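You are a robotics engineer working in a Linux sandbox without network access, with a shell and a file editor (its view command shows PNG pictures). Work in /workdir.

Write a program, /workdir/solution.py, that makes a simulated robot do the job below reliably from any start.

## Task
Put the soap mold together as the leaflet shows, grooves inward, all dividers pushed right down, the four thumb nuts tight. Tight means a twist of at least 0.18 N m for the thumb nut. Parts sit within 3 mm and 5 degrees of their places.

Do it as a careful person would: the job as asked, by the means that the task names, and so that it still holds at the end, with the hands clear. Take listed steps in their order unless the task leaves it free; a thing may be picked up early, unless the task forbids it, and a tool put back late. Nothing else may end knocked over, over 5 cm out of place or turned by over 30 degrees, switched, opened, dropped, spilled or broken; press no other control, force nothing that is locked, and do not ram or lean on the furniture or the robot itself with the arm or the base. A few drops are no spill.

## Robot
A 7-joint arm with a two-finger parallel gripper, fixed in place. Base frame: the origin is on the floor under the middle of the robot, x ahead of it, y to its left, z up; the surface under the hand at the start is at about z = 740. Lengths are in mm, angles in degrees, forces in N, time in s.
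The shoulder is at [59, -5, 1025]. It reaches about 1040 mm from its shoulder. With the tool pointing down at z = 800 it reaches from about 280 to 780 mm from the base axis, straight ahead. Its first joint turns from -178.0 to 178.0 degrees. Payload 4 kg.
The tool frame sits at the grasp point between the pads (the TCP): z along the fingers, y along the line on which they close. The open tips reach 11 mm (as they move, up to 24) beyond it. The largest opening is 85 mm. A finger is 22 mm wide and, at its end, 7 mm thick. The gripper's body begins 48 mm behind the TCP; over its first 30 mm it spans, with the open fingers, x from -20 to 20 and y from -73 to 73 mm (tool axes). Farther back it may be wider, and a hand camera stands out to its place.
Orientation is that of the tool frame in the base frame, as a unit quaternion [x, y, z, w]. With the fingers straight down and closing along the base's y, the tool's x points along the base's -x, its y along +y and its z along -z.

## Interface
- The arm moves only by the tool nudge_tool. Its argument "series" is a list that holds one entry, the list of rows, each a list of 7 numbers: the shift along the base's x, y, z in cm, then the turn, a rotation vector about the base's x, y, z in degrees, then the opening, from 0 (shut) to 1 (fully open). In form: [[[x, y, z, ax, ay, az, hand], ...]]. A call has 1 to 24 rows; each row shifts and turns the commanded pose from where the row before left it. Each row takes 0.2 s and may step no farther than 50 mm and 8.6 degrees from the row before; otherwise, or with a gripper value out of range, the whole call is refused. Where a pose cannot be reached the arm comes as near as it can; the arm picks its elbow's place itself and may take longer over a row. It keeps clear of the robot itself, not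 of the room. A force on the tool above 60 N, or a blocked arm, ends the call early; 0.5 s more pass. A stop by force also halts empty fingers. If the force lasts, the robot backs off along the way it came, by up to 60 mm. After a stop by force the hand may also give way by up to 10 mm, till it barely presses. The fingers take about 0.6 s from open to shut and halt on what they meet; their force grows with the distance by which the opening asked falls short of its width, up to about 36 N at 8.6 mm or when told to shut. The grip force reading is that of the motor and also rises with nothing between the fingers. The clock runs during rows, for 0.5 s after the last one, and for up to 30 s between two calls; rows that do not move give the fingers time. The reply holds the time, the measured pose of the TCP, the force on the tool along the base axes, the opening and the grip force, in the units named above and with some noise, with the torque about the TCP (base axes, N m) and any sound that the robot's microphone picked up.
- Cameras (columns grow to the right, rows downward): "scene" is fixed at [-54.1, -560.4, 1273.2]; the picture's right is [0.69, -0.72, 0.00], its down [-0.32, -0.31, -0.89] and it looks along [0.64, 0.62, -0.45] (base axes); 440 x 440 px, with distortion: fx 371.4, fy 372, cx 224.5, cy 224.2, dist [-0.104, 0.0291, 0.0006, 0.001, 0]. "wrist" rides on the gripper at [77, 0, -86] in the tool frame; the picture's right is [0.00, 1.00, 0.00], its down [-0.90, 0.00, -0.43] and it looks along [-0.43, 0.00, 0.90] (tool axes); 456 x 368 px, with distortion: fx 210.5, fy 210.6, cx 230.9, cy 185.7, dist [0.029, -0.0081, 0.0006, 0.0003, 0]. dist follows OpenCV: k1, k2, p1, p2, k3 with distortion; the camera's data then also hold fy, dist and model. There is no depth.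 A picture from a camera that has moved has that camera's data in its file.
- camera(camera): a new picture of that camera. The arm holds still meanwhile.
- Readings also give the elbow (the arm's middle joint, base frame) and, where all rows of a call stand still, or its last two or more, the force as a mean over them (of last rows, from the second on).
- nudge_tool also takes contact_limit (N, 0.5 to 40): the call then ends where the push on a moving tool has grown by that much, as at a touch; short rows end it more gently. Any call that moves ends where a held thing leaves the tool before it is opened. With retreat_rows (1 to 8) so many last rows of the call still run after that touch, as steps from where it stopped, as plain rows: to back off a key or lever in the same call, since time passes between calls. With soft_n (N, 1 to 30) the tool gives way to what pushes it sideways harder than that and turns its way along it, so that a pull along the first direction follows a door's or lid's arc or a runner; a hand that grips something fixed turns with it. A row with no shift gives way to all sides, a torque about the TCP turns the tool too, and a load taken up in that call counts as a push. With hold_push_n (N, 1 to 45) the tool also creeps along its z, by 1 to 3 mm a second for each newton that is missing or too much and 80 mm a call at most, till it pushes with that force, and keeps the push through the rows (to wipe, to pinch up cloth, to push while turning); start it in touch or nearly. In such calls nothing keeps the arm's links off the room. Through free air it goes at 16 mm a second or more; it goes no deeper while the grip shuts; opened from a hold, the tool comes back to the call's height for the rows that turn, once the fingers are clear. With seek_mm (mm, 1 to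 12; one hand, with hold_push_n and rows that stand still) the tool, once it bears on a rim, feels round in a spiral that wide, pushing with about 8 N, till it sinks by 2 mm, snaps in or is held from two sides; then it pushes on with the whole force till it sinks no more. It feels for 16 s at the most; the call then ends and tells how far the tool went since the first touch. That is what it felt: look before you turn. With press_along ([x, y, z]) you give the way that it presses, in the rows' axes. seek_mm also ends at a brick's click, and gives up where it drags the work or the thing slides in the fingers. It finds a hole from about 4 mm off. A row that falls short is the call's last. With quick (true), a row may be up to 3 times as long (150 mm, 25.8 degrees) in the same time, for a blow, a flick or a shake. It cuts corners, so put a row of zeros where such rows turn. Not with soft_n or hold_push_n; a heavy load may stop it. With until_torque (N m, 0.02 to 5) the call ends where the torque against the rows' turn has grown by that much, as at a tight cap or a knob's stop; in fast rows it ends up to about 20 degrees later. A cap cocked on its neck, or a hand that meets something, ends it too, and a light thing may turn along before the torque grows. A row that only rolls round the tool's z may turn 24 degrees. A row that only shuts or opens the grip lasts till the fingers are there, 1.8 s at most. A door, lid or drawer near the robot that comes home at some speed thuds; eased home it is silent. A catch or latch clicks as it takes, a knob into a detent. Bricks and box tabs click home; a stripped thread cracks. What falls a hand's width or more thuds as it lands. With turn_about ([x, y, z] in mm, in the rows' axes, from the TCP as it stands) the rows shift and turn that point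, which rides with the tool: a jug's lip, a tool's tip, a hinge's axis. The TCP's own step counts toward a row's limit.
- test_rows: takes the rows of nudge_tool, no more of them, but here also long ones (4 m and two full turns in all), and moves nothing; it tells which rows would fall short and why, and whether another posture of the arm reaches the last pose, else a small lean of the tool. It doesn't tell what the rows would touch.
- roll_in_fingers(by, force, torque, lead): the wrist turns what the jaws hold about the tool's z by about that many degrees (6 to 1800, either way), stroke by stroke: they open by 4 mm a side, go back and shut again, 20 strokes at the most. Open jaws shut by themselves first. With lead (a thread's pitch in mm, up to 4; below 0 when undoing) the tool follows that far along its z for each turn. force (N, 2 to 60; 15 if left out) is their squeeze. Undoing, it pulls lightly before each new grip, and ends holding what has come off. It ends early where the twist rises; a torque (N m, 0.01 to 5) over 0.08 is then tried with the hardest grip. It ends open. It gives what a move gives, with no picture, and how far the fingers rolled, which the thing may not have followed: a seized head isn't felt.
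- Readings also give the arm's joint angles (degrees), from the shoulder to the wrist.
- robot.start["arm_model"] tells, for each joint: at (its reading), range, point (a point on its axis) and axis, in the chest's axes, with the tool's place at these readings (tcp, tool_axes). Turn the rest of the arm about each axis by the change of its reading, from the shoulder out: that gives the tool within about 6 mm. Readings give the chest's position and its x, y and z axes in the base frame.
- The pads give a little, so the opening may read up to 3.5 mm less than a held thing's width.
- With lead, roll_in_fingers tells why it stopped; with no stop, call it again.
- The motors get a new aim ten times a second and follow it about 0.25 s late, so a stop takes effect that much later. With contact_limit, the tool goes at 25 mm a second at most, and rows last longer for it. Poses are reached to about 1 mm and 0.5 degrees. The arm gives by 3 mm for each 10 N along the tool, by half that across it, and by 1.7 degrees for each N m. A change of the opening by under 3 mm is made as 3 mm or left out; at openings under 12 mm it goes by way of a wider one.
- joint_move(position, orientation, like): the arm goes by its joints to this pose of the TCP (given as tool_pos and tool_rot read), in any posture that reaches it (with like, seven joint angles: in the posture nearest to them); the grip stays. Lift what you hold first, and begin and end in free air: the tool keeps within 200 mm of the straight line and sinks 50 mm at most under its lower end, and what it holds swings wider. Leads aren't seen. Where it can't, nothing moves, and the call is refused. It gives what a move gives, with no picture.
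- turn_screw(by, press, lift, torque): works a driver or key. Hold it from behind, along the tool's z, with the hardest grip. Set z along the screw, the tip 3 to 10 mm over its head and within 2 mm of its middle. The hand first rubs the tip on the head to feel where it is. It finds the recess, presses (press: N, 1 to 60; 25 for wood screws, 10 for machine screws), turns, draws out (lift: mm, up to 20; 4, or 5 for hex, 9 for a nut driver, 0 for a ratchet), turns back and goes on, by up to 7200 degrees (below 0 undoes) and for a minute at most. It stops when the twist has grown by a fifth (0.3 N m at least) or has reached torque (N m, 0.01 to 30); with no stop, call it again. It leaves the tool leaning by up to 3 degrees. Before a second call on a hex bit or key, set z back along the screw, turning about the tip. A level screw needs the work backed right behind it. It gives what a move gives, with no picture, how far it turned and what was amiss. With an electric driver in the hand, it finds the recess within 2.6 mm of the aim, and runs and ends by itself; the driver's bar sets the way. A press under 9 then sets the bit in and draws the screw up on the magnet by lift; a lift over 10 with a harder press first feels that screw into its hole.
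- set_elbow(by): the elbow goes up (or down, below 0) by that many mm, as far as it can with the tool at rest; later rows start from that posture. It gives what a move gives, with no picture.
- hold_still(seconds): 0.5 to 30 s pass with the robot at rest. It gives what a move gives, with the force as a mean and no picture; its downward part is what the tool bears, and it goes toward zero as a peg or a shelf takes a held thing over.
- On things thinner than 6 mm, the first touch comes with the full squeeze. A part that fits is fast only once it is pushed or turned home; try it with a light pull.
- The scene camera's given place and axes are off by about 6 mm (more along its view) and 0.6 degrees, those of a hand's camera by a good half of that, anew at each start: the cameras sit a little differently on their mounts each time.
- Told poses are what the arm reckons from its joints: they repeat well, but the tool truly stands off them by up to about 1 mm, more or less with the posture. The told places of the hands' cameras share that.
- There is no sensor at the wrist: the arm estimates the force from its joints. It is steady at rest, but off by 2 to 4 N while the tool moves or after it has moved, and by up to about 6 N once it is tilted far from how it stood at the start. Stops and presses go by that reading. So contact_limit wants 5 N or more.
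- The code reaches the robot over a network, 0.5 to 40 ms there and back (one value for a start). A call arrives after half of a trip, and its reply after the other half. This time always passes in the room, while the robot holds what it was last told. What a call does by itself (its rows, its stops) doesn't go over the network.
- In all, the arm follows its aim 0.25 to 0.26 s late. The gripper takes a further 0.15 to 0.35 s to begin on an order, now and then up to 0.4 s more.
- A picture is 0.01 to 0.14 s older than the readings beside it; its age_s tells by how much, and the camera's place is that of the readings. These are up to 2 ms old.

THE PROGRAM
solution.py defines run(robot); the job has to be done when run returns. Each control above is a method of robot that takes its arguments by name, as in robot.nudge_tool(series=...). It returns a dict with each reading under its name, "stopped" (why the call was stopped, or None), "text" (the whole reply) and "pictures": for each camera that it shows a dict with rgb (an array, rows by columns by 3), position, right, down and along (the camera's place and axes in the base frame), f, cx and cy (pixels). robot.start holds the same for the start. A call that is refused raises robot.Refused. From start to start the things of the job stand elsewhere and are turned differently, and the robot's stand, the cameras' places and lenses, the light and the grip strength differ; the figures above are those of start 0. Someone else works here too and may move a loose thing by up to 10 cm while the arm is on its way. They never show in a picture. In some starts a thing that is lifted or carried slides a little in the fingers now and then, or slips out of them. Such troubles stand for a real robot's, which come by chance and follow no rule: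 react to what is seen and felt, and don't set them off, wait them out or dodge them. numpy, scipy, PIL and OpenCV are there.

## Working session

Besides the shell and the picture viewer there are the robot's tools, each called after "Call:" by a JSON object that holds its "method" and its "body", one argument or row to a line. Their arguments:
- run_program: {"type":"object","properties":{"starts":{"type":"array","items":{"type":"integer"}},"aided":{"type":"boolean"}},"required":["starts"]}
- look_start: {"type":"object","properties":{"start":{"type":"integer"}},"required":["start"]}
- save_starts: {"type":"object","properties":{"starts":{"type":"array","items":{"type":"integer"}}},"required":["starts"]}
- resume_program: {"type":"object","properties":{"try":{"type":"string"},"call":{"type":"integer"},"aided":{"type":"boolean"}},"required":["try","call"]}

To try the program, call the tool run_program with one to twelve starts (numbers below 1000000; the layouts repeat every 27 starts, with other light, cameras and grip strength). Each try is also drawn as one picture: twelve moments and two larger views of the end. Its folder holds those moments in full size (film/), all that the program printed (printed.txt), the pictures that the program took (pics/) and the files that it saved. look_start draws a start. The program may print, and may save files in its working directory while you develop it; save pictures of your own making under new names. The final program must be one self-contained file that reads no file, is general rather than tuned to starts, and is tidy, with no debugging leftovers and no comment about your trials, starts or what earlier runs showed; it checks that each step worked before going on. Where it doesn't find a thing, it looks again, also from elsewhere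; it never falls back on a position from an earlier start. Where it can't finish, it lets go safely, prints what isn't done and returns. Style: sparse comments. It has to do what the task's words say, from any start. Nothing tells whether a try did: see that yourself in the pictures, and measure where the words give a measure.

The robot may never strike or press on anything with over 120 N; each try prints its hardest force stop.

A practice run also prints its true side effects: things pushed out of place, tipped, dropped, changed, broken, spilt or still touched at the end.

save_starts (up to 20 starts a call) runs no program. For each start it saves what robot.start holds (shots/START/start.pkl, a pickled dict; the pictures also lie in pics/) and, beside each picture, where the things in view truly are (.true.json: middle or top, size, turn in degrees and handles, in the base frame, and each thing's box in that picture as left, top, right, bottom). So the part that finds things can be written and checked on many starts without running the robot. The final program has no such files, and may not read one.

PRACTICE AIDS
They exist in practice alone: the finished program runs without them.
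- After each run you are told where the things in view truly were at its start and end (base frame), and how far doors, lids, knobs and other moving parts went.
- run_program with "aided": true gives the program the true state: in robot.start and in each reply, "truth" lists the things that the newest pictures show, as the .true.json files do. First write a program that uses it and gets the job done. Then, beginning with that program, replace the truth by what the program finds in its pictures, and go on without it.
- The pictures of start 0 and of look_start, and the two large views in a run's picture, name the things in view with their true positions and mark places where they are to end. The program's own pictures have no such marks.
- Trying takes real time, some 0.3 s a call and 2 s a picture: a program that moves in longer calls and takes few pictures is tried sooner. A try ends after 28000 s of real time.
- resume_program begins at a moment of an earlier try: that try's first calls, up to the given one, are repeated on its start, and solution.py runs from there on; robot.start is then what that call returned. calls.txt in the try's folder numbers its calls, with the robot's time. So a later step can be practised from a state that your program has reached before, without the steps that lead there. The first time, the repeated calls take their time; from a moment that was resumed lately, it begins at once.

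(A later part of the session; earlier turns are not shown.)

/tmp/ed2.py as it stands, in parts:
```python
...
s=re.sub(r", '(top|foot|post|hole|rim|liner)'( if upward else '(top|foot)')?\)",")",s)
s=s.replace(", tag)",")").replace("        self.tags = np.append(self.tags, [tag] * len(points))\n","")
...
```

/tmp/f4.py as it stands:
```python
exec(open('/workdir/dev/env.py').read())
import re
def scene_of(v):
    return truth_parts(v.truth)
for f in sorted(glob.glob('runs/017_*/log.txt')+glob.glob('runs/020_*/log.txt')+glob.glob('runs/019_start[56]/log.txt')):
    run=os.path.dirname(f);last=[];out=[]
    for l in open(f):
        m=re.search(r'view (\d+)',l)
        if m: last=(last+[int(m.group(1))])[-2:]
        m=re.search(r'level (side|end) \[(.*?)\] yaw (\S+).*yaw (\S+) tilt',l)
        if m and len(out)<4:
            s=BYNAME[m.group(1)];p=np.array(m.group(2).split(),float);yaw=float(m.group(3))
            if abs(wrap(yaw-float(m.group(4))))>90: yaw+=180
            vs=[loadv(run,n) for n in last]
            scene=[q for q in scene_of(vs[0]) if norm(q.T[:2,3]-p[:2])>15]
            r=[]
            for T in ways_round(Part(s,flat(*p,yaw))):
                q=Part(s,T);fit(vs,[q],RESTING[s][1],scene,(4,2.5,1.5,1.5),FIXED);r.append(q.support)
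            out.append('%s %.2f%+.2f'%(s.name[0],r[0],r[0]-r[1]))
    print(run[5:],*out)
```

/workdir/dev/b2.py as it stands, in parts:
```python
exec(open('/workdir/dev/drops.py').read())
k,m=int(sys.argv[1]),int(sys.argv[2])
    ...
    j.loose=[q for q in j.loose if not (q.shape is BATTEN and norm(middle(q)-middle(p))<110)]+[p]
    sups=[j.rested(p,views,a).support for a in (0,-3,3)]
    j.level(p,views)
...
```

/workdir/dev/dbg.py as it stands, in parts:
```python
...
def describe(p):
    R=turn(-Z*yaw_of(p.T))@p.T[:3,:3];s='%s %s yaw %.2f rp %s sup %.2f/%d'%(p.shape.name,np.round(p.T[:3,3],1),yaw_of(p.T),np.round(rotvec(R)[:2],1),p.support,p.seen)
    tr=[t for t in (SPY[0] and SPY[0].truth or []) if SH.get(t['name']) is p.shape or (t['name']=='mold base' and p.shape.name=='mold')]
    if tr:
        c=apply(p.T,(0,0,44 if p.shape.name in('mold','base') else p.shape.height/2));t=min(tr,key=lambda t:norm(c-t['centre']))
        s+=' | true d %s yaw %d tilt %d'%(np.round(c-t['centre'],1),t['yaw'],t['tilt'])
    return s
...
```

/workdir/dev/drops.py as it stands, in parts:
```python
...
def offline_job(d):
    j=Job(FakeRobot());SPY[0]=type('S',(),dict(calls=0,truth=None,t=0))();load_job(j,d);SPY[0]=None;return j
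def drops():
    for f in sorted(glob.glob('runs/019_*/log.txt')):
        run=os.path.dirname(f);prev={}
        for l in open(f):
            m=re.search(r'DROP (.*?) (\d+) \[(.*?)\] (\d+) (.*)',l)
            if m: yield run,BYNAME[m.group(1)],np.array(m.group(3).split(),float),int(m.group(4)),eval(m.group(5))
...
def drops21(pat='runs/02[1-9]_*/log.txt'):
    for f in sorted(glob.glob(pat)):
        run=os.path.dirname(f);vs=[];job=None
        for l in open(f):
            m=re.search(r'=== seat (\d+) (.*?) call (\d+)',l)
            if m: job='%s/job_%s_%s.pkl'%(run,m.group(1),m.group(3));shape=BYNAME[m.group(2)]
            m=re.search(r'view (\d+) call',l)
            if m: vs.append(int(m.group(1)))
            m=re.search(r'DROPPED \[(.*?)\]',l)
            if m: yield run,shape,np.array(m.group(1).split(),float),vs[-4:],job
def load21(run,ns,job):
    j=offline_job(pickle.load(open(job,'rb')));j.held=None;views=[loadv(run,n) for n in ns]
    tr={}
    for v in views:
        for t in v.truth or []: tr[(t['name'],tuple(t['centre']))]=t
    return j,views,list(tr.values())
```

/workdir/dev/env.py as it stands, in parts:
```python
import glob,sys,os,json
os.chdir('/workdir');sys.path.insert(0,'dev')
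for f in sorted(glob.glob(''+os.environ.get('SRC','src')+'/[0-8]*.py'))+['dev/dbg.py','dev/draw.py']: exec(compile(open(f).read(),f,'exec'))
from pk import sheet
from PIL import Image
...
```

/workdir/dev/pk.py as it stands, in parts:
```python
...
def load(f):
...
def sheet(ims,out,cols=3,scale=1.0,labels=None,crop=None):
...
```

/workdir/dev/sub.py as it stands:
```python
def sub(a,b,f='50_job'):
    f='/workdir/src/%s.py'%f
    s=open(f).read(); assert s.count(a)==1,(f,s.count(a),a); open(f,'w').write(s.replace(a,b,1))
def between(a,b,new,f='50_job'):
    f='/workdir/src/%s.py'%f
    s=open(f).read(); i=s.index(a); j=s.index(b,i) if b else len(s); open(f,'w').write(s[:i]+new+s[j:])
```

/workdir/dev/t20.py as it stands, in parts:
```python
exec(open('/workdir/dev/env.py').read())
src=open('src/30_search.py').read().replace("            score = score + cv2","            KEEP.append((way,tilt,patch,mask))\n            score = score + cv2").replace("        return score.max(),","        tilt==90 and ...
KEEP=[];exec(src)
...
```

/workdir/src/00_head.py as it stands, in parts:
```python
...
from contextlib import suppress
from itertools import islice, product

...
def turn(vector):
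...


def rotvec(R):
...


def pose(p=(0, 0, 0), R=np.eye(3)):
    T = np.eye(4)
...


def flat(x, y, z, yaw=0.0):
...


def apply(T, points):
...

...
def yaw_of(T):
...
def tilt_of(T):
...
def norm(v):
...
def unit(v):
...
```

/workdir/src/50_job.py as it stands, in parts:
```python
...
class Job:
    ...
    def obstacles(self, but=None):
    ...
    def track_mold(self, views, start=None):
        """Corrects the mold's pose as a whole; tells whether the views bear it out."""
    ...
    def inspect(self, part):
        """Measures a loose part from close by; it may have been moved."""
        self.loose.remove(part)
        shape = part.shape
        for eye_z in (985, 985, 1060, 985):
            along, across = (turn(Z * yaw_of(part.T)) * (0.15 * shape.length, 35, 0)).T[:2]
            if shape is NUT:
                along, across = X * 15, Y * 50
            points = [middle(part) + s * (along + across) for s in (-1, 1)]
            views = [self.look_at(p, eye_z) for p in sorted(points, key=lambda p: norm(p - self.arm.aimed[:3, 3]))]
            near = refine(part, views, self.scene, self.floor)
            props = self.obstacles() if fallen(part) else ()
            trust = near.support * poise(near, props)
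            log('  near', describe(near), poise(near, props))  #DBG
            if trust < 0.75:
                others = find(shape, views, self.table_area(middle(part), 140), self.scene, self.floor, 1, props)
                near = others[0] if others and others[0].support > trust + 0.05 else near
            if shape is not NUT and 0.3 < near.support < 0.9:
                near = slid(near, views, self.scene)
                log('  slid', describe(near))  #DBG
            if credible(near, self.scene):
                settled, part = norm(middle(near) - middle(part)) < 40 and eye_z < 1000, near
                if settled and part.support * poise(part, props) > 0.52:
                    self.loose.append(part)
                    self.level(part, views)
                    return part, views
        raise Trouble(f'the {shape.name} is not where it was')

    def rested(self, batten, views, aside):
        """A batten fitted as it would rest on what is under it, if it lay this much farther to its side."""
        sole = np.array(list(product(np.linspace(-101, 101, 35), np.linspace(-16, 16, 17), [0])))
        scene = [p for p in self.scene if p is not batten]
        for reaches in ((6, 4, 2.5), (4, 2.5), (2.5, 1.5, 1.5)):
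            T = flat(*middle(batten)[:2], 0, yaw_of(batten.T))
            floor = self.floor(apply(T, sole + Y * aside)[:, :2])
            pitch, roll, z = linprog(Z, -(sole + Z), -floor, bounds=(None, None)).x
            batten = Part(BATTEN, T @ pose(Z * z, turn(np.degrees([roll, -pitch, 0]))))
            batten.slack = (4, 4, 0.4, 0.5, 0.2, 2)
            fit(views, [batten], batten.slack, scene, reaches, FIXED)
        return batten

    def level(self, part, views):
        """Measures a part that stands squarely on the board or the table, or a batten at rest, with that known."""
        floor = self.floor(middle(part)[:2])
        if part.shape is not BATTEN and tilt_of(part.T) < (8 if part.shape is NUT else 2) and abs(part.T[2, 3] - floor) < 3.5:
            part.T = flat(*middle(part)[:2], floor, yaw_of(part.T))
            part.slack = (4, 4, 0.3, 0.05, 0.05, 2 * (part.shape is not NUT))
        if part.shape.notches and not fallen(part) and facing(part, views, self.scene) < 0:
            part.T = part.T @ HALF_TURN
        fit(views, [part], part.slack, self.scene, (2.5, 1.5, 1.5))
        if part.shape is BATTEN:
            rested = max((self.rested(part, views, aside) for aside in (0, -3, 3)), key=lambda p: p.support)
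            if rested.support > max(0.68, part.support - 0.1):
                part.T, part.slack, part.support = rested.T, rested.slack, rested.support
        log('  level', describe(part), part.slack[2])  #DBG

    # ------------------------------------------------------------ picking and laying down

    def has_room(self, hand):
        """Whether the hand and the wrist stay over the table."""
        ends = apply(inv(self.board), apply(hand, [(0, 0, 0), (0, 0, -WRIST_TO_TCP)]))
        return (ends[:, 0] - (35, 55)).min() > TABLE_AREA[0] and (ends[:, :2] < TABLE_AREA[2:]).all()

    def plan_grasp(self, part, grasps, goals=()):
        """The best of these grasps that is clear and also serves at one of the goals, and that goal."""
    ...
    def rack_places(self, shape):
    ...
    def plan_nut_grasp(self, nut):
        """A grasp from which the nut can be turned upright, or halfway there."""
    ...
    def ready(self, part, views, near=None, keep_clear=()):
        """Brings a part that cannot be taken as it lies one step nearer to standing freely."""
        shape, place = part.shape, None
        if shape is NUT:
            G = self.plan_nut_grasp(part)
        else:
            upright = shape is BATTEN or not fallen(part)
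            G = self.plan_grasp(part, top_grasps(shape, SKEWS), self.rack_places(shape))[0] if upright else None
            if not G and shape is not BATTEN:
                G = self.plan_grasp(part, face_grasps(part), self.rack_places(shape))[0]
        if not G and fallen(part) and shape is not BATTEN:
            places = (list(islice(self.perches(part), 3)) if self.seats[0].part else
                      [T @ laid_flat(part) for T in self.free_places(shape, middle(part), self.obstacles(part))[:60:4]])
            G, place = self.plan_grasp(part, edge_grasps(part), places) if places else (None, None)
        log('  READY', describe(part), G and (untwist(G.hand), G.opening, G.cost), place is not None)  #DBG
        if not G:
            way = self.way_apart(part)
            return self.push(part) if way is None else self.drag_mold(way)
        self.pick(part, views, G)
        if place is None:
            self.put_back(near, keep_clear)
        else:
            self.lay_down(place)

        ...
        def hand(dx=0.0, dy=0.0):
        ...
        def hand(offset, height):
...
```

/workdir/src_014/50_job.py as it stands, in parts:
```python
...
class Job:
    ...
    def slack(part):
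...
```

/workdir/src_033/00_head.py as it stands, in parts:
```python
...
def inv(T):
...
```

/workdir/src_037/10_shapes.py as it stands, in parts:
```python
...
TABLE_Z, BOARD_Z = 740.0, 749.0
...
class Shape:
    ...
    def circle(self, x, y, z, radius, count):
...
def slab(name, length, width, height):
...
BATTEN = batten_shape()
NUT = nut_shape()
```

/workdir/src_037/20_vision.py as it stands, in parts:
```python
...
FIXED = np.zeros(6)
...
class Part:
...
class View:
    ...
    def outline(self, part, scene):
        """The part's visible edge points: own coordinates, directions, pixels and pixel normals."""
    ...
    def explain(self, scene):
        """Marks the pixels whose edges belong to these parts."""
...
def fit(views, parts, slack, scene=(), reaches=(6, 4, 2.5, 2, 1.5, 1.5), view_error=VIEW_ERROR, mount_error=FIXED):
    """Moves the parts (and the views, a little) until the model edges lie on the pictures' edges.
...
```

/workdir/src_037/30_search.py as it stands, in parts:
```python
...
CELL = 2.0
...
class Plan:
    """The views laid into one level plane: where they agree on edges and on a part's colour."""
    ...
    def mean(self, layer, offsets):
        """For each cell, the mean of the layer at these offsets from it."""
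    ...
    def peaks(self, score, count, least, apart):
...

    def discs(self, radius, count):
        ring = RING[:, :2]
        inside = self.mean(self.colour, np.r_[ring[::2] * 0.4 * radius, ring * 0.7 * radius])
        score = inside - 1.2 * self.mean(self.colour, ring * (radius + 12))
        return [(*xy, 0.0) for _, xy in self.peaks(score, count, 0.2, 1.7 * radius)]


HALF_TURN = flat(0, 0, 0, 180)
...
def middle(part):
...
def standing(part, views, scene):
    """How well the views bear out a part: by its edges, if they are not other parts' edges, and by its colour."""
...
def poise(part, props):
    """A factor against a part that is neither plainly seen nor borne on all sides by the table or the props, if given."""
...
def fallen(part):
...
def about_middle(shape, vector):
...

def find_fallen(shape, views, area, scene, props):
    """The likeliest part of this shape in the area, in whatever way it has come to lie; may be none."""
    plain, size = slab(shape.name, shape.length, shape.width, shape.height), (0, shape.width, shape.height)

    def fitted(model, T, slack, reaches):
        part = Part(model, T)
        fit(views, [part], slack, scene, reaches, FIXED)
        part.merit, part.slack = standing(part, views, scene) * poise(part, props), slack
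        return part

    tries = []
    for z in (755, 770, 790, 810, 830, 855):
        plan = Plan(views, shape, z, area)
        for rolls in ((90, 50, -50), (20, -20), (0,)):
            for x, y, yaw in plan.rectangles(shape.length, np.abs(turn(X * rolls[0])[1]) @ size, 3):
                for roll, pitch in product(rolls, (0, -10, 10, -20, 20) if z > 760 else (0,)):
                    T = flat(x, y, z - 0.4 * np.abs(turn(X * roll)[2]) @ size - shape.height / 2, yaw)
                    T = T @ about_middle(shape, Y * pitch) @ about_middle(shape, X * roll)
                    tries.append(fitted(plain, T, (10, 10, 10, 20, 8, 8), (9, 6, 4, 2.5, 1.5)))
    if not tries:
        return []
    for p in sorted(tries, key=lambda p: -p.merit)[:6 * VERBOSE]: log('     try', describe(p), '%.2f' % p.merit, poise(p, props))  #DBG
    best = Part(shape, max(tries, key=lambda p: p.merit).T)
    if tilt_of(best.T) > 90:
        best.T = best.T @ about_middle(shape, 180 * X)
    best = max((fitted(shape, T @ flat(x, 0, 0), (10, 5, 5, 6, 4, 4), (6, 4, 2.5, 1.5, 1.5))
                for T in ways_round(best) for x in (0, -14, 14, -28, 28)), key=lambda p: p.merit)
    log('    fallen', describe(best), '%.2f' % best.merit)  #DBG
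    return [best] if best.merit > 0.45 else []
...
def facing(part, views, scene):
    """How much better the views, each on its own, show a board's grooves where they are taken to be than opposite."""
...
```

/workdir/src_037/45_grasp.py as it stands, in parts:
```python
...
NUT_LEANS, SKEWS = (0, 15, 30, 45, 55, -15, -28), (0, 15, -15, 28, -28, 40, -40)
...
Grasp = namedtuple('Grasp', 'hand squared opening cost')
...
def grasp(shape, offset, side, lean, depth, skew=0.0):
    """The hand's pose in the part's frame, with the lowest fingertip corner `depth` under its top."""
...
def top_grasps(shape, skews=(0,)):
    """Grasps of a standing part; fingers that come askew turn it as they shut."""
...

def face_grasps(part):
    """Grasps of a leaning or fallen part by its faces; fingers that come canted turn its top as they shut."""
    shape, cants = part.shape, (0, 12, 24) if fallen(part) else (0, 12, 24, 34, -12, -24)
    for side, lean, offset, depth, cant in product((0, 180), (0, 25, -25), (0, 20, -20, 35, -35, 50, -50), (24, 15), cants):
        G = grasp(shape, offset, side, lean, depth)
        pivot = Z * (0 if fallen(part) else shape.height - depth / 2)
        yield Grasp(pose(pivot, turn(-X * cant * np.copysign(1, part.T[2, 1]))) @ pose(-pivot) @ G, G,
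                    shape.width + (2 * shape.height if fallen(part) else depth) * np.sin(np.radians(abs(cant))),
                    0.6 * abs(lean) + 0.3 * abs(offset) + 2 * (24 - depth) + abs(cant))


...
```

```bash
cd /workdir && python3 - <<'E'
exec(open('dev/sub.py').read())
between('    def rested(self, batten, views, aside):','    # ------------------------------------------------------------ picking and laying down','''    def rested(self, batten, views, aside):
        """A batten fitted as it would rest on what is under it, if it lay about this much farther to its side."""
        sole = np.array(list(product(np.linspace(-101, 101, 35), np.linspace(-16, 16, 17), [0])))
        scene, views = [p for p in self.scene if p is not batten], [copy(v) for v in views]
        for shift, reaches in ((aside / 2, (6, 4, 2.5)), (0, (4, 2.5)), (0, (2.5, 1.5, 1.5))):
            T = flat(*middle(batten)[:2], 0, yaw_of(batten.T)) @ flat(0, shift, 0)
            floor = self.floor(apply(T, sole + Y * aside / 2)[:, :2])
            pitch, roll, z = linprog(Z, -(sole + Z), -floor, bounds=(None, None)).x
            batten = Part(BATTEN, T @ pose(Z * z, turn(np.degrees([roll, -pitch, 0]))))
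            batten.slack = (4, 4, 0.3, 0.5, 0.2, 2)
            fit(views, [batten], batten.slack, scene, reaches)
        return batten

    def level(self, part, views):
        """Measures a part that stands squarely on the board or the table, or a batten at rest, with that known."""
        floor = self.floor(middle(part)[:2])
        if part.shape is BATTEN:
            rested = max((self.rested(part, views, aside) for aside in (0, -5, 5, -10, 10)), key=lambda p: p.support)
            log('  rested', describe(rested))  #DBG
            if rested.support > max(0.68, part.support - 0.1):
                part.T, part.slack = rested.T, rested.slack
        elif tilt_of(part.T) < (8 if part.shape is NUT else 2) and abs(part.T[2, 3] - floor) < 3.5:
            part.T = flat(*middle(part)[:2], floor, yaw_of(part.T))
            part.slack = (4, 4, 0.3, 0.05, 0.05, 2 * (part.shape is not NUT))
        if part.shape.notches and not fallen(part) and facing(part, views, self.scene) < 0:
            part.T = part.T @ HALF_TURN
        fit(views, [part], part.slack, self.scene, (2.5, 1.5, 1.5))
        log('  level', describe(part), part.slack[2])  #DBG

''','50_job')
sub('from itertools import','from copy import copy\nfrom itertools import','00_head')
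E
sed -i 's/for a in (0,-3,3)/for a in (0,-5,5,-10,10)/' dev/b2.py
(OMP_NUM_THREADS=1 python3 dev/b2.py 0 2 > /tmp/b0.txt 2>&1 &  OMP_NUM_THREADS=1 python3 dev/b2.py 1 2 > /tmp/b1.txt 2>&1; wait); cat /tmp/b0.txt /tmp/b1.txt | sort | grep -vE "new z [+-]0\.[0-6] tilt ([0-9]+) .* true \1 "
```

```text
031_start39 105 old z +754.1 tilt 0 s 0.81 | new z +753.9 tilt 0 s 0.89 | true -1 free 0.79 [0.88 0.88 0.88 0.61 0.88]
031_start39 94 old z +752.2 tilt 4 s 0.68 | new z +750.5 tilt 20 s 0.78 | true -1 free 0.68 [0.76 0.56 0.77 0.56 0.77]
031_start39 99 old z +744.9 tilt 0 s 0.81 | new z +744.9 tilt 0 s 0.83 | true -1 free 0.69 [0.81 0.81 0.81 0.46 0.8 ]
033_start500 116 old z -0.4 tilt 0 s 0.71 | new z -0.4 tilt 1 s 0.80 | true 0 free 0.72 [0.75 0.75 0.72 0.69 0.44]
033_start500 125 old z -0.8 tilt 1 s 0.88 | new z -0.8 tilt 1 s 0.88 | true 0 free 0.87 [0.48 0.49 0.5  0.36 0.36]
033_start504 103 old z +1.3 tilt 5 s 0.97 | new z +0.9 tilt 5 s 0.97 | true 5 free 0.97 [0.97 0.97 0.96 0.97 0.96]
033_start504 112 old z +1.4 tilt 5 s 0.97 | new z +0.9 tilt 5 s 0.96 | true 5 free 0.97 [0.96 0.96 0.96 0.96 0.96]
033_start504 97 old z +0.9 tilt 6 s 0.97 | new z +0.8 tilt 6 s 0.97 | true 6 free 0.94 [0.97 0.97 0.97 0.97 0.44]
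033_start505 108 old z +0.2 tilt 4 s 0.95 | new z +0.2 tilt 4 s 0.95 | true 5 free 0.96 [0.51 0.56 0.56 0.56 0.44]
033_start506 197 old z +0.4 tilt 2 s 0.96 | new z +0.4 tilt 1 s 0.96 | true 0 free 0.95 [0.96 0.96 0.96 0.38 0.36]
033_start507 128 old z +0.9 tilt 3 s 0.98 | new z +0.5 tilt 1 s 0.98 | true 0 free 0.39 [0.98 0.81 0.98 0.52 0.98]
033_start509 116 old z +0.7 tilt 0 s 0.90 | new z +0.8 tilt 0 s 0.91 | true 0 free 0.88 [0.93 0.93 0.93 0.48 0.86]
033_start509 131 old z +1.7 tilt 13 s 0.95 | new z +1.7 tilt 13 s 0.95 | true 12 free 0.94 [0.65 0.66 0.42 0.66 0.49]
034_start502 115 old z +1.0 tilt 2 s 0.74 | new z +0.3 tilt 1 s 0.76 | true 0 free 0.64 [0.76 0.76 0.76 0.61 0.37]
034_start503 111 old z +0.6 tilt 0 s 0.94 | new z +0.8 tilt 0 s 0.95 | true 0 free 0.94 [0.94 0.93 0.93 0.77 0.94]
034_start503 120 old z +0.6 tilt 0 s 0.92 | new z +0.7 tilt 0 s 0.93 | true 0 free 0.92 [0.94 0.94 0.94 0.46 0.94]
037_start501 108 old z +5.3 tilt 2 s 0.71 | new z +0.6 tilt 1 s 0.73 | true 0 free 0.71 [0.72 0.71 0.61 0.43 0.59]
037_start506 179 old z +0.4 tilt 4 s 0.96 | new z -0.5 tilt 7 s 0.55 | true 4 free 0.54 [0.64 0.64 0.64 0.47 0.64]
037_start506 196 old z -3.1 tilt 5 s 0.62 | new z -3.1 tilt 5 s 0.62 | true 6 free 0.60 [0.48 0.48 0.42 0.28 0.41]
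037_start506 213 old z +2.0 tilt 6 s 0.53 | new z +2.0 tilt 6 s 0.52 | true 7 free 0.53 [0.29 0.3  0.3  0.34 0.29]
037_start514 145 old z +1.0 tilt 15 s 0.54 | new z +1.5 tilt 15 s 0.58 | true 32 free 0.52 [0.52 0.51 0.5  0.35 0.5 ]
```

```bash
cd /workdir && cat > dev/b3.py <<'E'
exec(open('/workdir/dev/drops.py').read())
def variants(name):
    if name=='old': return list(top_grasps(BATTEN,SKEWS))
    sk={'a':(0,8,-8,15,-15),'b':(0,8,-8,15,-15),'c':(0,)}[name];cs={'a':(0,),'b':(0,6,-6),'c':(0,6,-6)}[name]
    return [G._replace(hand=about_middle(BATTEN,X*c)@G.hand,cost=G.cost+2*abs(c)) for G in top_grasps(BATTEN,sk) for c in cs]
V={k:variants(k) for k in ('old','a','b','c')}
def say(G):
    if not G: return 'NONE'
    M=G.squared;lean=np.degrees(np.arccos(-M[2,2]));d=rotvec(G.hand[:3,:3]@M[:3,:3].T)
    return 'l%.0f s%.0f c%.0f o%.0f d%.1f'%(lean,d[2],d[0],M[0,3],10-(M[2,3]-21.7*np.cos(np.radians(lean))-11*np.sin(np.radians(lean))))
for f in sorted(glob.glob('runs/0[23]*_*/log.txt')):
    run=os.path.dirname(f);job=None
    for l in open(f):
        x=re.search(r'=== seat (\d+) (.*?) call (\d+)',l)
        if x: job='%s/job_%s_%s.pkl'%(run,x.group(1),x.group(3))
        x=re.search(r'READY batten \[(.*?)\] yaw (\S+) rp \[(.*?)\] sup ([\d.]+)',l)
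        if x:
            j=offline_job(pickle.load(open(job,'rb')));j.held=None
            rp=np.array(x.group(3).split(),float)
            p=Part(BATTEN,flat(*np.array(x.group(1).split(),float),float(x.group(2)))@pose((0,0,0),turn([*rp,0])))
            j.loose=[q for q in j.loose if not (q.shape is BATTEN and norm(middle(q)-middle(p))<110)]+[p]
            print(run[5:],re.sub(' +',' ',x.group(0))[13:-9],'|',' | '.join(say(j.plan_grasp(p,V[k])[0]) for k in V),flush=True)
E
python3 dev/b3.py
```

```text
024_start26 [627.6 572.6 746. ] yaw 170.10 rp [8.9 1.5] | l40 s15 c-0 o16 d8.8 | l40 s15 c-0 o16 d8.8 | l40 s15 c-0 o16 d8.8 | NONE
024_start26 [655.8 646.3 740.1] yaw 172.42 rp [0. 0.] | l50 s28 c0 o-9 d8.7 | NONE | l50 s15 c-6 o-32 d5.7 | NONE
024_start26 [659.8 653.8 741.4] yaw -0.37 rp [14.9 0.1] | NONE | NONE | NONE | NONE
024_start32 [587.3 567.6 743.4] yaw 169.88 rp [7.9 1.6] | l30 s15 c0 o11 d8.8 | l30 s15 c0 o11 d8.8 | l30 s15 c0 o11 d8.8 | NONE
031_start38 [ 655.2 -392.6 746. ] yaw 62.72 rp [ 3.2 -2.1] | l10 s15 c0 o3 d8.9 | l10 s15 c0 o3 d8.9 | l0 s0 c-6 o0 d8.9 | l0 s0 c-6 o0 d8.9
031_start42 [591.5 522.9 746.2] yaw 162.23 rp [6. 1.8] | l20 s28 c-0 o7 d8.8 | l20 s15 c0 o-23 d8.8 | l10 s0 c-6 o33 d8.9 | l10 s0 c-6 o33 d8.9
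031_start43 [ 722.2 -381. 748.3] yaw 75.28 rp [ 1.7 -2.3] | l30 s15 c0 o11 d8.8 | l30 s15 c0 o11 d8.8 | l20 s8 c-6 o7 d8.8 | l30 s0 c-6 o11 d8.8
034_start502 [ 721.3 -380. 746.9] yaw 76.00 rp [ 2.4 -3.2] | l30 s15 c0 o11 d8.8 | l30 s15 c0 o11 d8.8 | l20 s8 c-6 o7 d8.8 | l30 s0 c-6 o11 d8.8
037_start501 [591.7 522. 745. ] yaw 162.36 rp [5.7 2. ] | l20 s28 c-0 o7 d8.8 | l20 s15 c0 o-23 d8.8 | l10 s0 c-6 o33 d8.9 | l10 s0 c-6 o33 d8.9
037_start501 [595. 513.1 740. ] yaw 176.12 rp [ 0. -0.] | l10 s-28 c0 o59 d4.4 | NONE | l10 s-0 c6 o59 d4.4 | l10 s-0 c6 o59 d4.4
037_start508 [625.5 572.6 744.4] yaw 163.37 rp [5.7 2.6] | l30 s28 c-0 o11 d8.8 | l40 s15 c-0 o-14 d8.8 | l30 s15 c-6 o11 d8.8 | NONE
037_start508 [628.2 551.7 740.2] yaw -0.03 rp [-0. -0.] | NONE | NONE | NONE | NONE
037_start508 [710. 568.3 745.4] yaw 172.64 rp [0. 3.7] | l30 s15 c0 o41 d8.8 | l40 s8 c-0 o16 d8.8 | l40 s8 c-0 o16 d8.8 | l30 s0 c-6 o41 d8.8
```

```bash
cd /workdir && python3 - <<'E'
exec(open('dev/sub.py').read())
sub('''def face_grasps(part):''','''def aslant_grasps():
    """Grasps of a batten that the hand cannot come square to; more askew, a leaning pad would ride over it."""
    for side, lean, offset, depth, skew, cant in product((0, 180), range(0, 51, 10), (0, -30, 30, -55, 55), (10.5, 8.5, 6.5),
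                                                         (0, 8, -8, 15, -15), (0, 5, -5, 9, -9)):
        yield Grasp(about_middle(BATTEN, X * cant) @ grasp(BATTEN, offset, side, lean, depth, skew),
                    grasp(BATTEN, offset, side, lean, depth), BATTEN.width + 0.5 * abs(skew),
                    lean + 0.3 * abs(offset) - 7 * depth + 2 * abs(skew) + abs(cant))


def face_grasps(part):''','45_grasp')
between('''        if shape is NUT:
            G = self.plan_nut_grasp(part)
        else:
            upright''','''        if not G and fallen(part) and shape is not BATTEN:''','''        if shape is NUT:
            G = self.plan_nut_grasp(part)
        elif shape is BATTEN:
            G = self.plan_grasp(part, aslant_grasps())[0] or self.plan_grasp(part, top_grasps(shape))[0]
        else:
            G = None if fallen(part) else self.plan_grasp(part, top_grasps(shape, SKEWS), self.rack_places(shape))[0]
            G = G or self.plan_grasp(part, face_grasps(part), self.rack_places(shape))[0]
''')
E
python3 - <<'E'
import re
s=open('/workdir/dev/b3.py').read()
s=s.replace("V={k:variants(k) for k in ('old','a','b','c')}","V={'old':variants('old'),'new':list(aslant_grasps())}")
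open('/workdir/dev/b3.py','w').write(s)
E
time python3 dev/b3.py
```

```text
024_start26 [627.6 572.6 746. ] yaw 170.10 rp [8.9 1.5] | l40 s15 c-0 o16 d8.8 | l30 s0 c-9 o66 d10.8
024_start26 [655.8 646.3 740.1] yaw 172.42 rp [0. 0.] | l50 s28 c0 o-9 d8.7 | l50 s15 c-5 o-32 d6.7
024_start26 [659.8 653.8 741.4] yaw -0.37 rp [14.9 0.1] | NONE | NONE
024_start32 [587.3 567.6 743.4] yaw 169.88 rp [7.9 1.6] | l30 s15 c0 o11 d8.8 | l20 s-0 c-9 o7 d10.8
031_start38 [ 655.2 -392.6 746. ] yaw 62.72 rp [ 3.2 -2.1] | l10 s15 c0 o3 d8.9 | l0 s0 c-5 o0 d10.9
031_start42 [591.5 522.9 746.2] yaw 162.23 rp [6. 1.8] | l20 s28 c-0 o7 d8.8 | l10 s0 c-9 o3 d10.9
031_start43 [ 722.2 -381. 748.3] yaw 75.28 rp [ 1.7 -2.3] | l30 s15 c0 o11 d8.8 | l10 s0 c-9 o3 d10.9
034_start502 [ 721.3 -380. 746.9] yaw 76.00 rp [ 2.4 -3.2] | l30 s15 c0 o11 d8.8 | l10 s0 c-9 o3 d10.9
037_start501 [591.7 522. 745. ] yaw 162.36 rp [5.7 2. ] | l20 s28 c-0 o7 d8.8 | l10 s0 c-9 o3 d10.9
037_start501 [595. 513.1 740. ] yaw 176.12 rp [ 0. -0.] | l10 s-28 c0 o59 d4.4 | NONE
037_start508 [625.5 572.6 744.4] yaw 163.37 rp [5.7 2.6] | l30 s28 c-0 o11 d8.8 | l30 s8 c-9 o11 d10.8
037_start508 [628.2 551.7 740.2] yaw -0.03 rp [-0. -0.] | NONE | NONE
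037_start508 [710. 568.3 745.4] yaw 172.64 rp [0. 3.7] | l30 s15 c0 o41 d8.8 | l50 s0 c-5 o20 d10.7
real	0m14.062s
user	0m14.062s
sys	0m0.068s
```

```bash
cd /workdir; cat dev/f4.sh; ls /tmp/f4* /tmp/*.txt 2>/dev/null | head -30; (OMP_NUM_THREADS=1 python3 dev/f4.py 0 2 > /tmp/base0.txt 2>&1 &  OMP_NUM_THREADS=1 python3 dev/f4.py 1 2 > /tmp/base1.txt 2>&1; wait); cat /tmp/base[01].txt | wc -l
```

```text
cd /workdir; export OMP_NUM_THREADS=1; (python3 dev/f4.py 0 2 > /tmp/o0 2>&1 & python3 dev/f4.py 1 2 > /tmp/o1 2>&1; wait); cat /tmp/o0 /tmp/o1 | wc -l; cat /tmp/o0 /tmp/o1 | grep -v " OK " | cut -c1-150
/tmp/a.txt
/tmp/b.txt
/tmp/b0.txt
/tmp/b1.txt
/tmp/done.txt
/tmp/f0.txt
/tmp/f1.txt
/tmp/f4.py
/tmp/log.txt
Still running in the background as job /tmp/bash_jobs.1000/7d9560fe8cd9 (pid 15461).
```

```bash
cd /workdir; cat /tmp/bash_jobs.1000/7d9560fe8cd9/rc 2>/dev/null; pgrep -af f4.py; cat /tmp/base[01].txt | wc -l; cat /tmp/base[01].txt | grep -v " OK " | cut -c1-150 | sort
```

```text
0
174
021_start1 40 side NONE [([517.0, 189.0, 806.0], -51.0, 30)]
021_start3 48 end BAD e 3.3 tilt 79/90 yaw -3/-3 sup 0.83/369 m 0.83 t 31
021_start6 145 side NONE [([623.0, 495.0, 789.0], 176.0, 0), ([609.0, 312.0, 789.0], 176.0, 0)]
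021_start6 46 side NONE [([485.0, 314.0, 789.0], -147.0, 0), ([583.0, 160.0, 789.0], 33.0, 0)]
021_start6 78 side NONE [([528.0, 307.0, 789.0], -156.0, 0), ([602.0, 137.0, 789.0], 24.0, 0)]
034_start516 89 cross BAD e 18.7 tilt 164/17 yaw 179/-1 sup 0.50/432 m 0.46 t 18
034_start518 67 long  BAD e 3.3 tilt 67/73 yaw 51/51 sup 0.60/692 m 0.60 t 32
037_start501 33 side NONE [([719.0, 87.0, 832.0], 79.0, 17)]
037_start506 147 batte NONE [([616.0, 314.0, 794.0], 126.0, 38)]
037_start508 163 cross BAD e 1.5 tilt 84/90 yaw -0/0 sup 0.82/375 m 0.82 t 20
037_start508 73 cross BAD e 0.5 tilt 110/116 yaw -0/0 sup 0.84/419 m 0.84 t 28
037_start514 139 batte BAD e 14.1 tilt 11/32 yaw 35/-53 sup 0.49/538 m 0.49 t 35
037_start521 69 end NONE [([617.0, 235.0, 800.0], 28.0, 56)]
037_start522 38 end BAD e 21.5 tilt 17/18 yaw 1/1 sup 0.48/545 m 0.48 t 29
037_start523 45 end BAD e 3.3 tilt 79/90 yaw -2/178 sup 0.83/394 m 0.83 t 32
```

```bash
cd /workdir && cat > dev/f5.py <<'E'
exec(open('/workdir/dev/drops.py').read())
HARD='021_start1:40 034_start516:89 037_start501:33 037_start506:147 037_start514:139 037_start521:69 037_start522:38'.split()
def hard():
    for run,shape,at,ns,job in [*drops21("runs/02[1-3]_*/log.txt"),*drops21("runs/03[3-9]_*/log.txt")]:
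        if run[5:]+':%d'%ns[0] in HARD:
            j,views,tr=load21(run,ns,job)
            if j.placed: j.track_mold(views)
            t=[t for t in tr if t['name']==TRUE_NAME[shape] and not any(norm(middle(p)-t['centre'])<10 for p in j.scene)][0]
            yield run[5:]+':%d'%ns[0],shape,at,j,views,t
if __name__=='__main__' and len(sys.argv)==1:
    ims=[];lab=[]
    for name,shape,at,j,views,t in hard():
        for v in views: v.explain(j.scene)
        c=np.array(t['centre'],float);best=[]
        for yaw in (t['yaw'],t['yaw']+90):
          for dy in (0,-15,15,-30,30):
            for pitch in (-30,-20,-10,0,10,20,30):
              for roll in (0,30,-30,60,-60,90):
                T=flat(*(c-Z*shape.height/2),yaw+dy)@about_middle(shape,Y*pitch)@about_middle(shape,X*roll)
                if abs(min(tilt_of(T),180-tilt_of(T))-min(t['tilt'],180-t['tilt']))>14: continue
                p=Part(slab(shape.name,shape.length,shape.width,shape.height),T);fit(views,[p],(10,10,10,20,8,8),j.scene,(9,6,4,2.5,1.5),FIXED)
                if norm(middle(p)-c)<8: p.merit=standing(p,views,j.scene);best.append(p)
        p=max(best,key=lambda p:p.merit)
        print(name,t['centre'],t['yaw'],t['tilt'],describe(p),'pitch %.0f'%np.degrees(np.arcsin(p.T[2,0])),'merit %.2f poise %.1f'%(p.merit,poise(p,j.obstacles())),flush=True)
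        pickle.dump(p.T,open('/tmp/true_%s.pkl'%name,'wb'))
        for v in views[1::2]:
            im=v.rgb.astype(np.uint8).copy()
            for uv in v.outline(p,j.scene)[2]: cv2.circle(im,tuple(np.round(uv).astype(int).tolist()),1,(0,255,0),-1)
            ims.append(im);lab.append(name)
    sheet(ims,'/workdir/v/a.png',4,0.9,lab)
E
python3 dev/f5.py
```

```text
021_start1:40 [517.0, 189.0, 806.0] -51.0 30 side [523.3 199.1 787.5] yaw -50.61 rp [29.9  5.3] sup 0.89/690 pitch -5 merit 0.78 poise 1.0
034_start516:89 [616.0, 11.0, 811.0] -1.0 17 cross divider [623.4  10.9 789.7] yaw -0.93 rp [  0.4 -16.5] sup 0.80/316 pitch 16 merit 0.66 poise 1.0
037_start501:33 [719.0, 87.0, 832.0] 79.0 17 side [720.4  91.  813.1] yaw 78.52 rp [ -0.6 -16.9] sup 0.76/698 pitch 17 merit 0.74 poise 1.0
037_start506:147 [616.0, 314.0, 794.0] 126.0 38 batten [617.3 311.8 789.5] yaw -155.82 rp [ 34.3 -17.8] sup 0.82/609 pitch 18 merit 0.82 poise 1.0
037_start514:139 [570.0, 487.0, 762.0] -53.0 32 batten [571.  486.3 756.6] yaw 36.99 rp [-32.4  -0.8] sup 0.67/600 pitch 1 merit 0.67 poise 1.0
037_start521:69 [617.0, 235.0, 800.0] 28.0 56 end [613.1 253.5 790.6] yaw 26.65 rp [ 57.9 -29.5] sup 0.21/341 pitch 33 merit 0.00 poise 1.0
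037_start522:38 [537.0, 100.0, 814.0] 1.0 18 end [530.1 101.4 792.5] yaw 0.86 rp [ 1.1 17.7] sup 0.80/522 pitch -18 merit 0.80 poise 1.0
```

View /workdir/v/a.png

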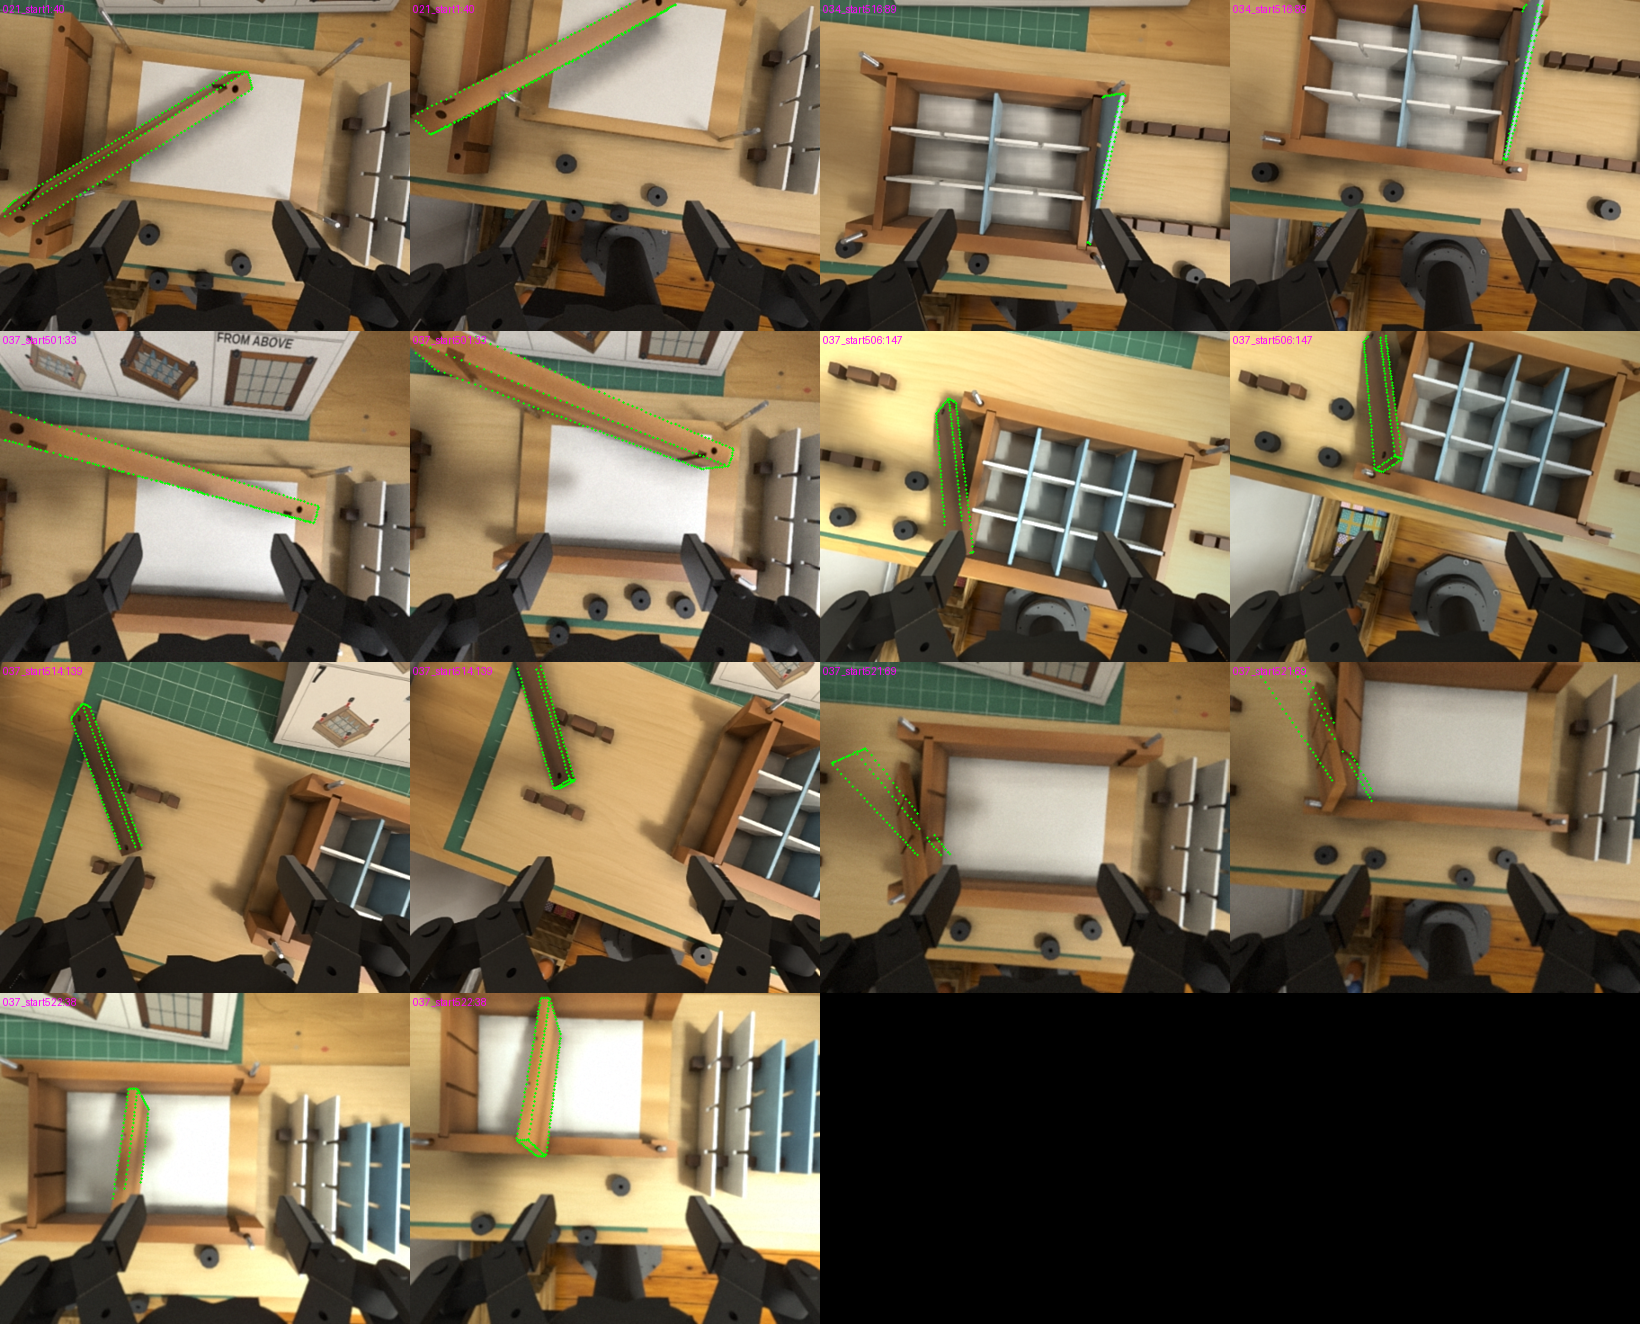

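```bash
cd /workdir && cp src/30_search.py /tmp/30_before.py && python3 - <<'E'
exec(open('dev/sub.py').read())
sub('''    def discs(self, radius, count):''','''    def lines(self, length, count):
        """The ends of the best straight edges that have the part's colour beside them."""
        along = np.linspace(-0.5, 0.5, 14)[:, None] * length
        best, yaws = np.zeros(self.size, np.float32), np.zeros(self.size, np.float32)
        for yaw in np.linspace(0, np.pi, int(length / 1.5), endpoint=False):
            way = np.array([np.cos(yaw), np.sin(yaw)])
            edge = self.cos * np.float32(np.cos(2 * yaw)) + self.sin * np.float32(np.sin(2 * yaw))
            beside = [self.mean(self.colour, along[::2] * way + way[::-1] * (-s, s)) for s in (-3, 3)]
            score = np.maximum(self.mean(edge, along * way), 0) * np.maximum(*beside)
            yaws[score > best] = yaw
            best = np.maximum(best, score)
        for cell, xy in self.peaks(best, count, 0.1, 2):
            ends = np.outer((-length / 2, length / 2), (np.cos(yaws[cell]), np.sin(yaws[cell])))
            cv2.polylines(best, [np.int32(cell + 1.5 * ends / CELL)[:, ::-1].copy()], False, 0, 4)
            yield xy + ends

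    def bears_out(self, points):
        """How well an edge runs along these rows of points, at each of them."""
        i, j = np.moveaxis(np.round((points - self.corner) / CELL - 0.5).astype(int), -1, 0)
        inside = (i >= 0) & (i < self.size[0]) & (j >= 0) & (j < self.size[1])
        i, j, way = i * inside + self.margin, j * inside + self.margin, points[..., -1:, :] - points[..., :1, :]
        angle = 2 * np.arctan2(way[..., 1], way[..., 0])
        return inside * (self.cos[i, j] * np.cos(angle) + self.sin[i, j] * np.sin(angle))

    def discs(self, radius, count):''','30_search')
sub('''def find_fallen(shape''','''def long_edges(shape, views, area, count, z=790.0):
    """Frames with x along the likeliest long edges of a part, which may run at any slope."""
    plans, eyes, found = [Plan([v], shape, z, area) for v in views], [v.eye[:3, 3] for v in views], []

    def strength(points):
        return sum(plan.bears_out((eye + (points - eye) * (z - eye[2]) / (points[..., 2:] - eye[2]))[..., :2])
                   for plan, eye in zip(plans, eyes))

    heights = np.array([h for h in product(np.arange(TABLE_Z, 900, 3), repeat=2) if abs(h[0] - h[1]) < 0.45 * shape.length])
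    for plan, eye in zip(plans, eyes):
        for ends in plan.lines(0.7 * shape.length, 5):
            tips = eye + (np.c_[ends, [z, z]] - eye) * (heights[..., None] - eye[2]) / (z - eye[2])
            a, b = tips[strength(np.linspace(tips[:, 0], tips[:, 1], 24, axis=1)).mean(1).argmax()]
            way = unit(b - a)
            line = (a + b) / 2 + np.linspace(-1, 1, 101)[:, None] * shape.length * way
            scores = np.convolve(strength(line), np.ones(50) / 50, 'same')
            across = unit(np.cross(Z, way))
            found.append((scores.max(), pose(line[scores.argmax()], np.c_[way, across, np.cross(way, across)])))
    edges = []
    for score, T in sorted(found, key=lambda f: -f[0]):
        if all(norm((inv(E) @ T)[1:3, 3]) > 4 or abs(E[:3, 0] @ T[:3, 0]) < 0.995 for E in edges):
            edges.append(T)
            log('     edge %.2f' % score, T[:3, 3], T[:3, 0]) if VERBOSE else 0  #DBG
    return edges[:count]


def find_fallen(shape''','30_search')
between('''    tries = []
    for z in (755, 770''','''    if not tries:
        return []''','''    tries = []
    for edge in long_edges(shape, views, area, 8):
        for roll, side in product(range(0, 360, 20), (-1, 1)):
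            T = edge @ pose(R=turn(X * roll)) @ flat(0, side * shape.width / 2, 0)
            tries.append(fitted(plain, T, (10, 6, 6, 15, 4, 3), (7, 4, 2.5, 1.5)))
''','30_search')
sub("plain, size = slab(shape.name, shape.length, shape.width, shape.height), (0, shape.width, shape.height)","plain = slab(shape.name, shape.length, shape.width, shape.height)",'30_search')
E
H="021_start1:40 034_start516:89 037_start501:33 037_start506:147 037_start514:139 037_start521:69 037_start522:38"
(OMP_NUM_THREADS=1 python3 dev/f4.py 0 2 $H &  OMP_NUM_THREADS=1 python3 dev/f4.py 1 2 $H; wait) 2>&1 | cut -c1-200
```

```text
021_start1 40 side BAD e 3.4 tilt 37/30 yaw -50/-51 sup 0.63/1024 m 0.58 t 20
037_start506 147 batte OK  e 1.7 tilt 39/38 yaw 24/126 sup 0.82/693 m 0.82 t 20
034_start516 89 cross BAD e 19.7 tilt 6/17 yaw 177/-1 sup 0.68/312 m 0.55 t 16
037_start514 139 batte BAD e 15.4 tilt 26/32 yaw 37/-53 sup 0.62/552 m 0.62 t 17
037_start522 38 end OK  e 1.0 tilt 18/18 yaw 1/1 sup 0.81/597 m 0.81 t 16
037_start501 33 side OK  e 3.1 tilt 17/17 yaw 79/79 sup 0.69/1001 m 0.67 t 23
037_start521 69 end BAD e 44.2 tilt 42/56 yaw 8/28 sup 0.47/626 m 0.47 t 18
```

```bash
cd /workdir && (V=1 OMP_NUM_THREADS=1 python3 dev/f4.py 0 1 037_start521:69 034_start516:89 > /tmp/a.txt &  V=1 OMP_NUM_THREADS=1 python3 dev/f4.py 0 1 021_start1:40 037_start514:139 > /tmp/b.txt; wait) 2>&1; cat /tmp/a.txt /tmp/b.txt | grep -E "edge|fallen| t [0-9]+$|try.* (1.0|0.6)$" | sed -E "s/ +/ /g" | awk '/edge/{e++; if(e>7)next} /try/{t++; if(t>4)next} /fallen/{e=0;t=0} {print}' | cut -c1-120
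```

```text
 edge 2.94 [698.96 158.31 767.56] [ 0.11 0.98 -0.17]
 edge 2.66 [613.36 7.75 812.38] [-1. 0. -0.06]
 edge 2.60 [613.08 5.48 808.45] [-1. 0.05 0.06]
 edge 2.33 [608.29 10.83 820.09] [-0.99 0.05 0.11]
 edge 2.29 [594.55 133.67 803.87] [ 0.02 1. -0.03]
 edge 2.13 [601.21 15.74 834.02] [-0.82 -0.21 -0.54]
 edge 2.10 [615.91 9.86 814.15] [-0.99 0.09 0.14]
 try cross divider [615. 8.8 814.9] yaw 177.11 rp [-174.7 -0.2] sup 0.60/295 0.51 1.0
 try cross divider [615. 8.6 814.6] yaw 176.80 rp [-166.2 -0.7] sup 0.57/359 0.47 1.0
 try cross divider [606.1 9.8 821.2] yaw 176.72 rp [-174.2 -0.6] sup 0.50/336 0.42 1.0
 try cross divider [612.6 10.5 809.2] yaw 179.58 rp [-174.2 0.2] sup 0.65/282 0.41 1.0
 fallen cross divider [613. 4.7 769.5] yaw 177.26 rp [ 5.3 -2.5] sup 0.68/312 0.55
034_start516 89 cross BAD e 19.7 tilt 6/17 yaw 177/-1 sup 0.68/312 m 0.55 t 18
 edge 2.81 [635.16 273.36 765. ] [ 0.85 0.38 -0.36]
 edge 2.51 [634.4 287.98 749.29] [ 0.99 0.12 -0.04]
 edge 2.44 [417.44 87.97 738.28] [0.13 0.95 0.3 ]
 edge 2.34 [419.97 83.06 740. ] [-0. 1. 0.]
 edge 2.15 [690.71 56.33 810.14] [-0.08 0.99 0.11]
 edge 2.09 [614.75 248.73 790.33] [ 0.98 0.16 -0.12]
 edge 2.05 [645.56 193.78 792.29] [-0.88 -0.24 0.4 ]
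 try end [613.8 247.7 782.4] yaw 7.30 rp [-139.1 1.4] sup 0.43/442 0.43 1.0
 try end [430.9 82.3 741.3] yaw 89.79 rp [-2.2 -1. ] sup 0.50/261 0.32 1.0
 try end [434.6 82. 749.6] yaw 86.31 rp [ 9.3 -7.9] sup 0.43/294 0.30 1.0
 try end [431.3 84.1 738.3] yaw 89.86 rp [-30.2 -0.7] sup 0.55/222 0.30 1.0
 fallen end [608.2 276.9 748.8] yaw 8.47 rp [41.5 4.4] sup 0.47/626 0.47
037_start521 69 end BAD e 44.2 tilt 42/56 yaw 8/28 sup 0.47/626 m 0.47 t 19
 edge 2.52 [539.04 202.46 742.13] [-0.6 0.8 0.02]
 edge 2.23 [500.18 177.92 822.24] [-0.62 0.78 0.09]
 edge 2.13 [462.93 98.25 767.55] [-0. 1. 0.04]
 edge 2.08 [531.49 193.39 804.32] [-0.64 0.76 0.13]
 edge 2.08 [522.38 181.68 825.81] [-0.61 0.79 0.05]
 edge 2.04 [527.8 188.09 816.22] [-0.6 0.8 0.03]
 edge 2.00 [511.7 191.48 831.5 ] [-0.61 0.79 0.09]
 try side [508.4 181.3 827.1] yaw 129.51 rp [143.8 -2.4] sup 0.70/684 0.65 1.0
 try side [505.7 184.3 827.9] yaw 129.46 rp [143.9 -2.3] sup 0.60/678 0.55 1.0
 try side [518.7 168.6 825.7] yaw 129.48 rp [143.9 -2.3] sup 0.53/705 0.48 1.0
 try side [508.6 182.3 825.8] yaw 129.41 rp [162.3 -1.3] sup 0.52/646 0.45 1.0
 fallen side [526.8 201.1 790.4] yaw -50.47 rp [36.2 5.7] sup 0.63/1024 0.58
021_start1 40 side BAD e 3.4 tilt 37/30 yaw -50/-51 sup 0.63/1024 m 0.58 t 23
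 edge 3.46 [678.83 340.31 755.73] [ 0.02 1. -0.05]
 edge 3.38 [490.94 534.24 754.1 ] [-1. 0.06 -0.04]
 edge 3.35 [689.13 340.98 743.54] [-0.09 0.99 0.11]
 edge 3.31 [560.68 503.47 753.95] [0.81 0.58 0.06]
 edge 3.30 [560.11 504.48 754.79] [ 0.77 0.62 -0.14]
 edge 3.26 [563.49 506.16 750.12] [0.81 0.58 0.09]
 edge 2.96 [567.33 502.36 761.94] [0.79 0.61 0.04]
 try batten [566.6 492.5 742.7] yaw 36.92 rp [28.7 -0.2] sup 0.71/399 0.71 1.0
 try batten [569.5 492.1 764. ] yaw 37.18 rp [147.7 0. ] sup 0.69/597 0.69 1.0
 try batten [572.8 488. 755.3] yaw 37.16 rp [-31.9 0.1] sup 0.69/599 0.69 1.0
 try batten [572.7 487.8 755.4] yaw 37.24 rp [-32.3 0.3] sup 0.69/595 0.69 1.0
 fallen batten [566.6 492.3 742.7] yaw 37.09 rp [26. 0.4] sup 0.62/552 0.62
037_start514 139 batte BAD e 15.4 tilt 26/32 yaw 37/-53 sup 0.62/552 m 0.62 t 20
```

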